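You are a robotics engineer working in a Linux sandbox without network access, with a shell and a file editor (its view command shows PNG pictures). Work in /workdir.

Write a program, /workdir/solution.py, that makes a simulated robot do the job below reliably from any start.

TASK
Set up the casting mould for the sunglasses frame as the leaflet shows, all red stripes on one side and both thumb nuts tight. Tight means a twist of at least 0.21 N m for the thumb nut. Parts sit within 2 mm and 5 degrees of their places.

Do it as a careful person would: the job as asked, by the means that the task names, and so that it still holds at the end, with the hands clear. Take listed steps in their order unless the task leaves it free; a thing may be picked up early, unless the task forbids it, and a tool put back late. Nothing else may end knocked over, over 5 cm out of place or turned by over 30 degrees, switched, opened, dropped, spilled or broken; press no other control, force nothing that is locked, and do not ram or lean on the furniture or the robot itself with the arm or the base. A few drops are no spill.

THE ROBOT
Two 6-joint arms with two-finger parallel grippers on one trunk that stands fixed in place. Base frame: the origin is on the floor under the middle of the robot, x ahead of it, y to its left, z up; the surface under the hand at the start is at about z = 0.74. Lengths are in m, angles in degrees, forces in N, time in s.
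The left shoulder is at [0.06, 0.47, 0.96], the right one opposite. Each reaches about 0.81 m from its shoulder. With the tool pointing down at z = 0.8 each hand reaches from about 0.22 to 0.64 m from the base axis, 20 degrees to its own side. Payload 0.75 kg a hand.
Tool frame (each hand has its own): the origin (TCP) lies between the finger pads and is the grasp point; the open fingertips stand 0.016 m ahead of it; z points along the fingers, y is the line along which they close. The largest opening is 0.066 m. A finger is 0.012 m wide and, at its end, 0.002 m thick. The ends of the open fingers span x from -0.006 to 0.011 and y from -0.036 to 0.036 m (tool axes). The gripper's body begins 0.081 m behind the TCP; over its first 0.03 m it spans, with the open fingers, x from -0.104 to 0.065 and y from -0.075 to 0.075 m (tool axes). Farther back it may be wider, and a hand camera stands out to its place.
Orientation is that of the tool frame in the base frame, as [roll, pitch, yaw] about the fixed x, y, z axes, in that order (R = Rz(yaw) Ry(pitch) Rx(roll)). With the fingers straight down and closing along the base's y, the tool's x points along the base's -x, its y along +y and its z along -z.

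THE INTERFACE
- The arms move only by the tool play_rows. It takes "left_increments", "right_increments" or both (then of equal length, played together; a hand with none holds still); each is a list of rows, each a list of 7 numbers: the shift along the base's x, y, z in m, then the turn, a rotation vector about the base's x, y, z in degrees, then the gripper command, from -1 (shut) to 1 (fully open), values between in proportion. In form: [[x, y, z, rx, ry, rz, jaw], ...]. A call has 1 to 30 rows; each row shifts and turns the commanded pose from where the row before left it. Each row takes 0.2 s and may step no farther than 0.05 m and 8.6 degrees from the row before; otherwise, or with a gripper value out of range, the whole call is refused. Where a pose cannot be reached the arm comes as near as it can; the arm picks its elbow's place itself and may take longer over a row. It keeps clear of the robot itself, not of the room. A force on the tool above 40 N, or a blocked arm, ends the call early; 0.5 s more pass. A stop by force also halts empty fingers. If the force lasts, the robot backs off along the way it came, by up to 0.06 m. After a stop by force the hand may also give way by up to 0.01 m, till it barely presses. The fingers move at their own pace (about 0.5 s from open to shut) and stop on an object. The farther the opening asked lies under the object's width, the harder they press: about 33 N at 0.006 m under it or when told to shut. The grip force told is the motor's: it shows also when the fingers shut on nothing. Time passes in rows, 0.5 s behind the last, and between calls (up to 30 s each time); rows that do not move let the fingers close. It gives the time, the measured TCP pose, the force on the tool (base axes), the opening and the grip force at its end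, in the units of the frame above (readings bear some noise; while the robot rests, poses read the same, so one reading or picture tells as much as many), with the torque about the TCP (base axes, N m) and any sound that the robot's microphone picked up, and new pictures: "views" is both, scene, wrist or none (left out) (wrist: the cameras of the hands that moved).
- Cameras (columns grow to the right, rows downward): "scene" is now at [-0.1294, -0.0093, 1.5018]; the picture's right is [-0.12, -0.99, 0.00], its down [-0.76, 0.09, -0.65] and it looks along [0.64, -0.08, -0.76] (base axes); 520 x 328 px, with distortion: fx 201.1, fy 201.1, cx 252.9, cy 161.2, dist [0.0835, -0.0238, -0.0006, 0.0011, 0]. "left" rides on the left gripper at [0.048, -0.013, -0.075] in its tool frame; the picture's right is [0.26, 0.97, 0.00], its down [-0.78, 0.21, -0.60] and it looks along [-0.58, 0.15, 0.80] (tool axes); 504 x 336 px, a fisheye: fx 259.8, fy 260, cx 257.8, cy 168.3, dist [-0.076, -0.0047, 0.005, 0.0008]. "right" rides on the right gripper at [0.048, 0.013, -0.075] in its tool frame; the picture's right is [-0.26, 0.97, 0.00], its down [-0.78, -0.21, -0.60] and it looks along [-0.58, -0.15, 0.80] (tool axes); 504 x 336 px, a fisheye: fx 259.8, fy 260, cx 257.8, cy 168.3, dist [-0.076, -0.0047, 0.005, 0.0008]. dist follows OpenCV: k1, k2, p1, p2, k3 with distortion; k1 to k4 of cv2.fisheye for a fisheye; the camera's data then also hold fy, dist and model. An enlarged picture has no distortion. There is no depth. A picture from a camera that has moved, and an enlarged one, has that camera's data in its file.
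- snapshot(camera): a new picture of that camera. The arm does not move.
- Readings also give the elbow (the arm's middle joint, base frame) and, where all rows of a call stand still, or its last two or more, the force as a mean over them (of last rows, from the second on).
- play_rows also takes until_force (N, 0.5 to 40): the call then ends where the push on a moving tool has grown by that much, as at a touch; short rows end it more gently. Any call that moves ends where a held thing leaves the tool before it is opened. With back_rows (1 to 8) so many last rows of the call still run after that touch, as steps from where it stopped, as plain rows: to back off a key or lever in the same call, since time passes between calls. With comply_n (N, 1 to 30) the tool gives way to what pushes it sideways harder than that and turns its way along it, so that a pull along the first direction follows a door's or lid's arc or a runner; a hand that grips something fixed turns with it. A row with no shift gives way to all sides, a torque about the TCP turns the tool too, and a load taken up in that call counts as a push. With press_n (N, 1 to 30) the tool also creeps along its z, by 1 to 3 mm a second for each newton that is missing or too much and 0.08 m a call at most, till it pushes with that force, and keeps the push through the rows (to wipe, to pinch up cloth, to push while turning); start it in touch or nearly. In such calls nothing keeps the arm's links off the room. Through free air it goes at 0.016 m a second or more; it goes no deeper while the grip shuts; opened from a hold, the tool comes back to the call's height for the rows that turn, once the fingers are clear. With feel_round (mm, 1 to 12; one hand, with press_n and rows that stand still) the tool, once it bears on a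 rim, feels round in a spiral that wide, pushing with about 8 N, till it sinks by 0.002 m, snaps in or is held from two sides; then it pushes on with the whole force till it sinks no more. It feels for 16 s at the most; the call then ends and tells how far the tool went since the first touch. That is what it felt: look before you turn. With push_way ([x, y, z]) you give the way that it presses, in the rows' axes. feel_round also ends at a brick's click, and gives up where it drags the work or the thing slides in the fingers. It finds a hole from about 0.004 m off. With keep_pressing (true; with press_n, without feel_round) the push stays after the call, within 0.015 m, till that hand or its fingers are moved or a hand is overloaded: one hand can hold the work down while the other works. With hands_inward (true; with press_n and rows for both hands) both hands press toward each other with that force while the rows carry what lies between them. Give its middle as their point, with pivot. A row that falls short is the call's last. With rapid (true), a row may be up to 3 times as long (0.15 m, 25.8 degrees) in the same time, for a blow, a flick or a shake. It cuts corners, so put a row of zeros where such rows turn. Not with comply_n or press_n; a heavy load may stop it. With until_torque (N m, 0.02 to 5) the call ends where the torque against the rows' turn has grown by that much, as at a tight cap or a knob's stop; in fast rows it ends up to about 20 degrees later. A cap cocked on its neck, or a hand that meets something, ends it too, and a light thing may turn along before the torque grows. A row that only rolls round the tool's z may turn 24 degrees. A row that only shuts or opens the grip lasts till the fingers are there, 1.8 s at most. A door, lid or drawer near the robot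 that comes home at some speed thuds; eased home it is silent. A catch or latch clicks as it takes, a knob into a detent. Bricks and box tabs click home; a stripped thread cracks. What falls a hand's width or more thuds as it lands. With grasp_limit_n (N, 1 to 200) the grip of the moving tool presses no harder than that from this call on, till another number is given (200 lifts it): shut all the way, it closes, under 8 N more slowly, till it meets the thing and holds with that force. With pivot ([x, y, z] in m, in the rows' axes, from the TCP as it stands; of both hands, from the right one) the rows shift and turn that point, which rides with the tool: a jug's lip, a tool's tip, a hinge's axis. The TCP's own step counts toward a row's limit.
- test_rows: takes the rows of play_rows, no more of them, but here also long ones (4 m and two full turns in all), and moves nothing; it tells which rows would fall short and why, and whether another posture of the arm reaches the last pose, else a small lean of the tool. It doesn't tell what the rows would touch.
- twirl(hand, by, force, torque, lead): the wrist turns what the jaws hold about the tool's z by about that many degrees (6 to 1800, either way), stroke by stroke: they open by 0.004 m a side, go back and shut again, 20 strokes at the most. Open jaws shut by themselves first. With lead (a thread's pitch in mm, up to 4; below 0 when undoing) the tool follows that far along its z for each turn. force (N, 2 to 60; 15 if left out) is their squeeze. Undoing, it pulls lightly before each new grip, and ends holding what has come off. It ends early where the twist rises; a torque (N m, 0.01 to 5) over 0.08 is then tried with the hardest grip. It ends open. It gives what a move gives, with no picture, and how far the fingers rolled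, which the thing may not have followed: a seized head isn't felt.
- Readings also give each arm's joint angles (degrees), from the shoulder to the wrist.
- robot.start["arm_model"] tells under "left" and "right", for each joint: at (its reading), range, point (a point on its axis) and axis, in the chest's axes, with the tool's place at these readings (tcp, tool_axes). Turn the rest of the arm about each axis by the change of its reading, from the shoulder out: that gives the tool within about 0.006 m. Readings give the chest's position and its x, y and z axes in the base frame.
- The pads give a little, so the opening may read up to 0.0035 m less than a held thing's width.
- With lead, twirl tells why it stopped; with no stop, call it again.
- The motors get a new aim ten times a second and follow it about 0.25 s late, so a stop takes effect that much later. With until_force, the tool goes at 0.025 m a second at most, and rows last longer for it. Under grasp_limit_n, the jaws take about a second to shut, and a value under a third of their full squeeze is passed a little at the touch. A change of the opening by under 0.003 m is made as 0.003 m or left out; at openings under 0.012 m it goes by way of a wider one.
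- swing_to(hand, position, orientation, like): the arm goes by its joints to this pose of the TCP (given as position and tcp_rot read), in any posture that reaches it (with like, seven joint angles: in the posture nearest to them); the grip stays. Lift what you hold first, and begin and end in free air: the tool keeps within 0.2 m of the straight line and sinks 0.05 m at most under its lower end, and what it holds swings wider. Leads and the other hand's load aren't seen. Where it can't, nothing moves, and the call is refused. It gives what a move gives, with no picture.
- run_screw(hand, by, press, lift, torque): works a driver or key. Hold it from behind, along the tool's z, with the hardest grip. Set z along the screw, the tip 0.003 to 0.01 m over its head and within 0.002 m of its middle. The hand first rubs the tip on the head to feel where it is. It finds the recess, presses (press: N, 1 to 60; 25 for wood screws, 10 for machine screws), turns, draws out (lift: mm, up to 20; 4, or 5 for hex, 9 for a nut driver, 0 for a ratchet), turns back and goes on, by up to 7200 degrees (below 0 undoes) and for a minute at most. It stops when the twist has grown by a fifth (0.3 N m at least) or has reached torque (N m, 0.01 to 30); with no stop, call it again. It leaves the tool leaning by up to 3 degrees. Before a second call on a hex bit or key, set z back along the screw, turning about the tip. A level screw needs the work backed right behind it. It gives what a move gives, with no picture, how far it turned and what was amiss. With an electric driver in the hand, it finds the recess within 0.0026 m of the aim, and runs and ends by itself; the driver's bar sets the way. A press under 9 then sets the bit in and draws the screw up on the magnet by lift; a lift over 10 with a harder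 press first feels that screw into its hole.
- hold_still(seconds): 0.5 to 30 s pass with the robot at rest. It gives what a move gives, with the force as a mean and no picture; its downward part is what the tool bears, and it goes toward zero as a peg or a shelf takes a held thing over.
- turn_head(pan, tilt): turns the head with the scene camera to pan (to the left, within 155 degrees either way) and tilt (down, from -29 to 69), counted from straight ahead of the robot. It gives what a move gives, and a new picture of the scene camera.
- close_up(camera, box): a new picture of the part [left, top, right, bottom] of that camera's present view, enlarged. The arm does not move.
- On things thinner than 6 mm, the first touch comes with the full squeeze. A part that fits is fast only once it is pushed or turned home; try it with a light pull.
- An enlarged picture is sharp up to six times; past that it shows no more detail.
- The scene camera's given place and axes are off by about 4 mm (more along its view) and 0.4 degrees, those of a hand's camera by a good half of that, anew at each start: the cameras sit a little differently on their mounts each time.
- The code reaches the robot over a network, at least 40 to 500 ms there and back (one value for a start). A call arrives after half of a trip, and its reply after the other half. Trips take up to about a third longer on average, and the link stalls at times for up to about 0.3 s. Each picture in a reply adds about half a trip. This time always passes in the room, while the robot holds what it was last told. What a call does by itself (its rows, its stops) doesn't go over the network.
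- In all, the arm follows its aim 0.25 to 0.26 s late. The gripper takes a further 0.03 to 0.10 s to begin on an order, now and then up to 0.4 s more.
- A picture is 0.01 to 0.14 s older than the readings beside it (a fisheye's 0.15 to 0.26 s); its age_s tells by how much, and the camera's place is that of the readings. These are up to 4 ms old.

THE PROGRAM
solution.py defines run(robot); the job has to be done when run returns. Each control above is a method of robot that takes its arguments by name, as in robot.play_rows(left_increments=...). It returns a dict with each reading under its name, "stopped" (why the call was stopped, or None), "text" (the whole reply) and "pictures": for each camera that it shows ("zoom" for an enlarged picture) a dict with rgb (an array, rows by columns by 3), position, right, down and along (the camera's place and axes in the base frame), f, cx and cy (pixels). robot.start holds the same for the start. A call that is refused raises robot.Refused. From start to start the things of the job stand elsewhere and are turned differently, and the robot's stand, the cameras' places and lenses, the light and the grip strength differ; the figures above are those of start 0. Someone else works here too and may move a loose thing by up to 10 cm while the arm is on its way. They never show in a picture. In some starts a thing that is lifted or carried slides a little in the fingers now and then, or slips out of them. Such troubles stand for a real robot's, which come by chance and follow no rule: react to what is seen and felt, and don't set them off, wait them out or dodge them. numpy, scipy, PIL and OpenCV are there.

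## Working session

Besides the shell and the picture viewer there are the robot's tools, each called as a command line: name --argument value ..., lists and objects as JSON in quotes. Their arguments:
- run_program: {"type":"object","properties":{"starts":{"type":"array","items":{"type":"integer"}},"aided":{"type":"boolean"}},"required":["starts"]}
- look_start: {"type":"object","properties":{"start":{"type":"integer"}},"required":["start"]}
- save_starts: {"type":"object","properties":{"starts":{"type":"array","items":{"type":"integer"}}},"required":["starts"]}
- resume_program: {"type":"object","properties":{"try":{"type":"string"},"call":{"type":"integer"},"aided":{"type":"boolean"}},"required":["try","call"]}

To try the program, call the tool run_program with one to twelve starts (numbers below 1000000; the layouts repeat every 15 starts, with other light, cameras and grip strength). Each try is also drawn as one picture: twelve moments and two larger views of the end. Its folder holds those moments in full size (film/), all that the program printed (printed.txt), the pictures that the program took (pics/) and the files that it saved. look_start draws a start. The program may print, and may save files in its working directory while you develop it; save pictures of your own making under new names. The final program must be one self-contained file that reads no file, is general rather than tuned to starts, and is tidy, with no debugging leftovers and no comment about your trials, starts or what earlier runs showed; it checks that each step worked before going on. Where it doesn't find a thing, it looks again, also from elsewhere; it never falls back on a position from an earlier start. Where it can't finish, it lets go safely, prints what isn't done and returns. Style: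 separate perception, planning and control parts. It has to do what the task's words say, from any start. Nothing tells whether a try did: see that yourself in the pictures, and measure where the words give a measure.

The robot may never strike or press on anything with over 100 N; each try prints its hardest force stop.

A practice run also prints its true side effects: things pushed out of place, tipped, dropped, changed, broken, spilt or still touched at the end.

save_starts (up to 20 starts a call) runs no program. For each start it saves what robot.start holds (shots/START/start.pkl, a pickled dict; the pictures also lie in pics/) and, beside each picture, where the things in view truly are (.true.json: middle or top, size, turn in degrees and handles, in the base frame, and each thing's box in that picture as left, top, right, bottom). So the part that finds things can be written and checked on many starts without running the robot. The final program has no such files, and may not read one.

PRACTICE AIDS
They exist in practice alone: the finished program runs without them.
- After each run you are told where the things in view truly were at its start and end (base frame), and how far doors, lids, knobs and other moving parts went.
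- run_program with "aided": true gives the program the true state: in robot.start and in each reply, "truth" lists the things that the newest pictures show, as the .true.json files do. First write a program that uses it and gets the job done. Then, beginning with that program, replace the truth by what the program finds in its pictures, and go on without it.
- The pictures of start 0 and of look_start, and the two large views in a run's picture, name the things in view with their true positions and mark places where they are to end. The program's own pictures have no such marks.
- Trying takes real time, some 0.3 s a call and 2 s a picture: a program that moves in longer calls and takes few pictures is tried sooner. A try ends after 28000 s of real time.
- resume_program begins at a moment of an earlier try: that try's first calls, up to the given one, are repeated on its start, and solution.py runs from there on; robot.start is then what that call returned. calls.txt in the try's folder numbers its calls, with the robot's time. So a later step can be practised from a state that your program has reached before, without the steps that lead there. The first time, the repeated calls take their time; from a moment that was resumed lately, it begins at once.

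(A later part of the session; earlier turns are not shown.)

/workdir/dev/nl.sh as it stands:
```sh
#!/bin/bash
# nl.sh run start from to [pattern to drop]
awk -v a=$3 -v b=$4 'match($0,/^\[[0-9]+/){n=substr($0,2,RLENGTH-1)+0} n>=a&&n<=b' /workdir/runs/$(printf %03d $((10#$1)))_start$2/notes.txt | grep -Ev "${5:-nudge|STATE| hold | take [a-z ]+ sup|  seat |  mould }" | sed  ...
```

run_program --starts '[267,241,242,244,246,248]'

```text
start 267: the program ran to its end; ended at 3099 s after 1509 calls; force stops 0; side effects: none; picture: runs/045_start267/film.png
truly, at the start (base frame, m): cavity plate middle [0.504, 0.232, 0.766], turned -101.0 degrees; cover plate middle [0.599, 0.212, 0.765], turned -101.0 degrees; clamp bar middle [0.678, 0.197, 0.763], turned -101.0 degrees; blue lens core middle [0.457, -0.449, 0.763], turned -90.0 degrees; yellow lens core middle [0.462, -0.315, 0.763], turned -176.0 degrees; nose core middle [0.501, -0.228, 0.75], turned 140.0 degrees; hinge insert middle [0.637, -0.235, 0.745], turned 115.0 degrees; core pin middle [0.514, -0.437, 0.759], turned -90.0 degrees; thick washer middle [0.571, -0.283, 0.761], turned -90.0 degrees; vent riser middle [0.637, -0.297, 0.767], turned -90.0 degrees; hinge insert middle [0.581, -0.242, 0.751], turned -127.0 degrees; core pin middle [0.514, -0.478, 0.759], turned -90.0 degrees; thick washer middle [0.571, -0.339, 0.761], turned -90.0 degrees; vent riser middle [0.681, -0.499, 0.762], turned 101.0 degrees; pouring funnel middle [0.557, -0.524, 0.752], turned -6.0 degrees; thumb nut middle [0.633, -0.456, 0.759], turned -110.0 degrees
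truly, at the end (base frame, m): cavity plate middle [0.416, -0.093, 0.761], turned -92.0 degrees; cover plate middle [0.416, -0.092, 0.774], turned -92.0 degrees; clamp bar middle [0.416, -0.092, 0.784], turned -92.0 degrees; blue lens core middle [0.417, -0.058, 0.769], turned -92.0 degrees; yellow lens core middle [0.415, -0.127, 0.769], turned -92.0 degrees; nose core middle [0.407, -0.092, 0.769], turned 88.0 degrees; vent riser middle [0.402, -0.024, 0.795], turned -60.0 degrees; hinge insert middle [0.429, -0.025, 0.769], turned -91.0 degrees; vent riser middle [0.397, -0.16, 0.795], turned 19.0 degrees; pouring funnel middle [0.434, -0.093, 0.795], turned 51.0 degrees; thumb nut middle [0.419, 0.005, 0.8], turned 0.0 degrees; thumb nut middle [0.413, -0.189, 0.8], turned 122.0 degrees; right mould parts board middle [0.548, -0.375, 0.751], turned -90.0 degrees
Setback: the fingers do not get round the thumb nut.

start 241: the program ran to its end; ended at 2796 s after 1383 calls; force stops 0; side effects: none; picture: runs/045_start241/film.png
truly, at the start (base frame, m): cavity plate middle [0.354, 0.198, 0.766], turned -96.0 degrees; cover plate middle [0.45, 0.187, 0.765], turned -96.0 degrees; clamp bar middle [0.53, 0.178, 0.763], turned -96.0 degrees; blue lens core middle [0.423, -0.496, 0.763], turned -104.0 degrees; yellow lens core middle [0.344, -0.264, 0.763], turned -126.0 degrees; nose core middle [0.33, -0.366, 0.763], turned 4.0 degrees; hinge insert middle [0.435, -0.231, 0.745], turned 38.0 degrees; vent riser middle [0.537, -0.297, 0.767], turned -90.0 degrees; hinge insert middle [0.402, -0.242, 0.751], turned -98.0 degrees; guide pin middle [0.414, -0.396, 0.756], turned -90.0 degrees; core pin middle [0.378, -0.505, 0.752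], turned 75.0 degrees; thick washer middle [0.471, -0.339, 0.761], turned -90.0 degrees; vent riser middle [0.584, -0.452, 0.762], turned -39.0 degrees; pouring funnel middle [0.583, -0.336, 0.762], turned -70.0 degrees; thumb nut middle [0.549, -0.497, 0.759], turned -156.0 degrees; thumb nut middle [0.529, -0.425, 0.759], turned -29.0 degrees
truly, at the end (base frame, m): cavity plate middle [0.383, -0.1, 0.761], turned -92.0 degrees; cover plate middle [0.383, -0.1, 0.774], turned -92.0 degrees; clamp bar middle [0.382, -0.1, 0.784], turned -92.0 degrees; blue lens core middle [0.384, -0.066, 0.769], turned -92.0 degrees; yellow lens core middle [0.381, -0.134, 0.769], turned -93.0 degrees; nose core middle [0.373, -0.1, 0.769], turned -92.0 degrees; thick washer middle [0.387, -0.003, 0.79], turned 98.0 degrees; vent riser middle [0.363, -0.168, 0.795], turned -122.0 degrees; vent riser middle [0.368, -0.032, 0.795], turned 29.0 degrees; pouring funnel middle [0.401, -0.101, 0.795], turned 171.0 degrees; thumb nut middle [0.386, -0.003, 0.8], turned 91.0 degrees; thumb nut middle [0.379, -0.197, 0.8], turned 1.0 degrees; right mould parts board middle [0.45, -0.375, 0.751], turned -90.0 degrees; left mould parts board middle [0.438, 0.188, 0.749], turned -96.0 degrees
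Setback: the guide pin does not go into its place.
Setback: the guide pin does not go into its place.

start 242: the program ran to its end; ended at 2735 s after 1338 calls; force stops 0; side effects: none; picture: runs/045_start242/film.png
truly, at the start (base frame, m): cavity plate middle [0.392, 0.245, 0.766], turned -82.0 degrees; cover plate middle [0.488, 0.258, 0.765], turned -82.0 degrees; clamp bar middle [0.567, 0.27, 0.763], turned -82.0 degrees; blue lens core middle [0.343, -0.399, 0.763], turned 93.0 degrees; yellow lens core middle [0.343, -0.272, 0.763], turned 87.0 degrees; nose core middle [0.537, -0.201, 0.763], turned -86.0 degrees; hinge insert middle [0.34, -0.193, 0.751], turned -75.0 degrees; guide pin middle [0.376, -0.456, 0.751], turned 37.0 degrees; thick washer middle [0.471, -0.233, 0.761], turned -90.0 degrees; vent riser middle [0.537, -0.247, 0.767], turned -90.0 degrees; hinge insert middle [0.388, -0.191, 0.751], turned 104.0 degrees; core pin middle [0.414, -0.428, 0.759], turned -90.0 degrees; thick washer middle [0.471, -0.289, 0.761], turned -90.0 degrees; vent riser middle [0.597, -0.454, 0.746], turned -96.0 degrees; pouring funnel middle [0.537, -0.325, 0.767], turned -90.0 degrees; thumb nut middle [0.547, -0.381, 0.759], turned 4.0 degrees
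truly, at the end (base frame, m): cavity plate middle [0.384, -0.037, 0.761], turned -92.0 degrees; cover plate middle [0.383, -0.036, 0.774], turned -92.0 degrees; clamp bar middle [0.384, -0.036, 0.784], turned -93.0 degrees; blue lens core middle [0.385, -0.002, 0.769], turned -92.0 degrees; yellow lens core middle [0.383, -0.071, 0.769], turned -92.0 degrees; nose core middle [0.375, -0.036, 0.769], turned -92.0 degrees; hinge insert middle [0.397, 0.031, 0.769], turned 88.0 degrees; guide pin middle [0.407, 0.045, 0.769], turned -57.0 degrees; thick washer middle [0.387, 0.06, 0.79], turned 45.0 degrees; vent riser middle [0.369, 0.032, 0.795], turned -51.0 degrees; thick washer middle [0.379, -0.133, 0.79], turned 101.0 degrees; vent riser middle [0.364, -0.103, 0.795], turned -122.0 degrees; pouring funnel middle [0.401, -0.037, 0.795], turned 33.0 degrees; thumb nut middle [0.38, -0.133, 0.8], turned 116.0 degrees; thumb nut middle [0.388, 0.061, 0.8], turned 65.0 degrees; right mould parts board middle [0.45, -0.325, 0.751], turned -90.0 degrees
Setback: the guide pin does not go into its place.
Setback: the guide pin does not go into its place.
Setback: the fingers do not get round the thumb nut.

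start 244: the program ran to its end; ended at 2878 s after 1412 calls; force stops 0; side effects: none; picture: runs/045_start244/film.png
truly, at the start (base frame, m): cavity plate middle [0.385, 0.23, 0.766], turned -79.0 degrees; cover plate middle [0.481, 0.248, 0.765], turned -79.0 degrees; clamp bar middle [0.559, 0.262, 0.763], turned -79.0 degrees; blue lens core middle [0.328, -0.384, 0.763], turned -33.0 degrees; yellow lens core middle [0.328, -0.248, 0.763], turned 110.0 degrees; nose core middle [0.427, -0.344, 0.763], turned -124.0 degrees; hinge insert middle [0.478, -0.454, 0.751], turned -88.0 degrees; guide pin middle [0.319, -0.308, 0.751], turned -27.0 degrees; core pin middle [0.409, -0.191, 0.754], turned -17.0 degrees; thick washer middle [0.471, -0.233, 0.761], turned -90.0 degrees; vent riser middle [0.537, -0.247, 0.767], turned -90.0 degrees; core pin middle [0.347, -0.456, 0.754], turned -44.0 degrees; thick washer middle [0.471, -0.289, 0.761], turned -90.0 degrees; vent riser middle [0.597, -0.338, 0.746], turned -90.0 degrees; pouring funnel middle [0.537, -0.325, 0.767], turned -90.0 degrees; thumb nut middle [0.426, -0.266, 0.759], turned -29.0 degrees
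truly, at the end (base frame, m): cavity plate middle [0.394, -0.045, 0.761], turned -89.0 degrees; cover plate middle [0.395, -0.045, 0.774], turned -89.0 degrees; clamp bar middle [0.395, -0.045, 0.784], turned -89.0 degrees; blue lens core middle [0.394, -0.011, 0.769], turned -89.0 degrees; yellow lens core middle [0.395, -0.079, 0.769], turned -89.0 degrees; nose core middle [0.385, -0.045, 0.769], turned -89.0 degrees; guide pin middle [0.413, 0.037, 0.769], turned -151.0 degrees; thick washer middle [0.393, 0.053, 0.79], turned 103.0 degrees; vent riser middle [0.377, 0.023, 0.795], turned 33.0 degrees; hinge insert middle [0.405, 0.024, 0.769], turned 90.0 degrees; thick washer middle [0.395, -0.141, 0.79], turned 93.0 degrees; vent riser middle [0.379, -0.113, 0.795], turned 168.0 degrees; pouring funnel middle [0.413, -0.045, 0.795], turned -106.0 degrees; thumb nut middle [0.394, 0.052, 0.8], turned -179.0 degrees; thumb nut middle [0.395, -0.142, 0.8], turned -152.0 degrees; right mould parts board middle [0.449, -0.325, 0.751], turned -90.0 degrees
Setback: the core pin does not sit right.
Setback: the hinge insert does not go into its place.
Setback: the hinge insert does not go into its place.
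Setback: the guide pin does not go into its place.

start 246: the program ran to its end; ended at 3114 s after 1388 calls; force stops 0; side effects: none; picture: runs/045_start246/film.png
truly, at the start (base frame, m): cavity plate middle [0.369, 0.177, 0.766], turned -66.0 degrees; cover plate middle [0.457, 0.217, 0.765], turned -66.0 degrees; clamp bar middle [0.53, 0.249, 0.763], turned -66.0 degrees; blue lens core middle [0.378, -0.372, 0.763], turned -143.0 degrees; yellow lens core middle [0.352, -0.266, 0.763], turned -141.0 degrees; nose core middle [0.55, -0.42, 0.763], turned 111.0 degrees; hinge insert middle [0.414, -0.273, 0.756], turned -90.0 degrees; core pin middle [0.583, -0.437, 0.754], turned 138.0 degrees; thick washer middle [0.471, -0.283, 0.761], turned -90.0 degrees; vent riser middle [0.508, -0.23, 0.754], turned -162.0 degrees; hinge insert middle [0.315, -0.353, 0.751], turned 174.0 degrees; guide pin middle [0.471, -0.242, 0.751], turned -177.0 degrees; core pin middle [0.326, -0.506, 0.751], turned 135.0 degrees; thick washer middle [0.471, -0.339, 0.761], turned -90.0 degrees; vent riser middle [0.537, -0.453, 0.767], turned -90.0 degrees; pouring funnel middle [0.605, -0.349, 0.752], turned 95.0 degrees
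truly, at the end (base frame, m): cavity plate middle [0.382, -0.098, 0.761], turned -90.0 degrees; cover plate middle [0.381, -0.098, 0.774], turned -90.0 degrees; clamp bar middle [0.381, -0.098, 0.784], turned -90.0 degrees; blue lens core middle [0.381, -0.064, 0.769], turned -90.0 degrees; yellow lens core middle [0.382, -0.132, 0.769], turned -90.0 degrees; nose core middle [0.372, -0.098, 0.769], turned -90.0 degrees; hinge insert middle [0.392, -0.029, 0.769], turned -90.0 degrees; vent riser middle [0.364, -0.166, 0.795], turned -58.0 degrees; thick washer middle [0.382, -0.194, 0.79], turned -122.0 degrees; vent riser middle [0.364, -0.03, 0.795], turned -45.0 degrees; pouring funnel middle [0.399, -0.098, 0.795], turned 19.0 degrees; thumb nut middle [0.381, 0.0, 0.8], turned 166.0 degrees; thumb nut middle [0.382, -0.194, 0.8], turned 15.0 degrees; right mould parts board middle [0.449, -0.375, 0.751], turned -90.0 degrees; left mould parts board middle [0.446, 0.212, 0.749], turned -66.0 degrees
Setback: the core pin does not go into its place.
Setback: the hinge insert does not go into its place.
Setback: the guide pin does not go into its place.
Setback: the riser does not go into its place.

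start 248: the program ran to its end; ended at 3549 s after 1812 calls; force stops 0; side effects: none; picture: runs/045_start248/film.png
truly, at the start (base frame, m): cavity plate middle [0.445, 0.233, 0.766], turned -90.0 degrees; cover plate middle [0.542, 0.234, 0.765], turned -90.0 degrees; clamp bar middle [0.622, 0.234, 0.763], turned -90.0 degrees; blue lens core middle [0.389, -0.394, 0.763], turned 147.0 degrees; yellow lens core middle [0.466, -0.364, 0.763], turned 97.0 degrees; nose core middle [0.655, -0.257, 0.747], turned -59.0 degrees; hinge insert middle [0.464, -0.223, 0.756], turned -90.0 degrees; guide pin middle [0.396, -0.456, 0.751], turned 134.0 degrees; core pin middle [0.365, -0.22, 0.754], turned -64.0 degrees; vent riser middle [0.634, -0.179, 0.746], turned -29.0 degrees; hinge insert middle [0.409, -0.193, 0.751], turned -97.0 degrees; guide pin middle [0.428, -0.458, 0.751], turned -151.0 degrees; core pin middle [0.556, -0.457, 0.751], turned -173.0 degrees; vent riser middle [0.633, -0.33, 0.762], turned 65.0 degrees; pouring funnel middle [0.501, -0.48, 0.752], turned -113.0 degrees; thumb nut middle [0.609, -0.42, 0.759], turned -31.0 degrees
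truly, at the end (base frame, m): cavity plate middle [0.386, -0.042, 0.761], turned -93.0 degrees; cover plate middle [0.386, -0.041, 0.774], turned -93.0 degrees; clamp bar middle [0.386, -0.041, 0.784], turned -93.0 degrees; blue lens core middle [0.388, -0.007, 0.769], turned -93.0 degrees; yellow lens core middle [0.385, -0.076, 0.769], turned -93.0 degrees; nose core middle [0.378, -0.041, 0.769], turned 87.0 degrees; hinge insert middle [0.4, 0.026, 0.769], turned 87.0 degrees; guide pin middle [0.362, -0.122, 0.769], turned 1.0 degrees; thick washer middle [0.382, -0.138, 0.79], turned 127.0 degrees; vent riser middle [0.366, -0.108, 0.795], turned -150.0 degrees; hinge insert middle [0.394, -0.11, 0.769], turned 88.0 degrees; guide pin middle [0.41, 0.039, 0.769], turned 129.0 degrees; thick washer middle [0.392, 0.056, 0.79], turned 104.0 degrees; vent riser middle [0.373, 0.028, 0.795], turned 114.0 degrees; pouring funnel middle [0.405, -0.042, 0.795], turned -29.0 degrees; thumb nut middle [0.382, -0.138, 0.8], turned 131.0 degrees
Setback: the core pin does not go into its place.
Setback: the core pin does not go into its place.
Setback: the blue lens core is not where it was.
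Setback: the hinge insert does not go into its place.
Setback: the hinge insert does not go into its place.
Setback: the mould is not where it was.
Setback: the mould is not where it was.
Setback: the mould is not where it was.
Setback: the mould is not where it was.
Setback: the nose core does not go into its place.
Setback: the nose core does not go into its place.
Setback: the nose core does not go into its place.
Setback: the guide pin does not go into its place.
Setback: the guide pin does not go into its place.
Setback: the guide pin does not go into its place.
Setback: the guide pin does not go into its place.
Setback: the left arm was stopped: stopped in row 11 (left hand): the held thing left the tool; the commanded pose is now the measured one.
Setback: the left arm was stopped: stopped in row 7 (left hand): the held thing left the tool; the commanded pose is now the measured one.
```

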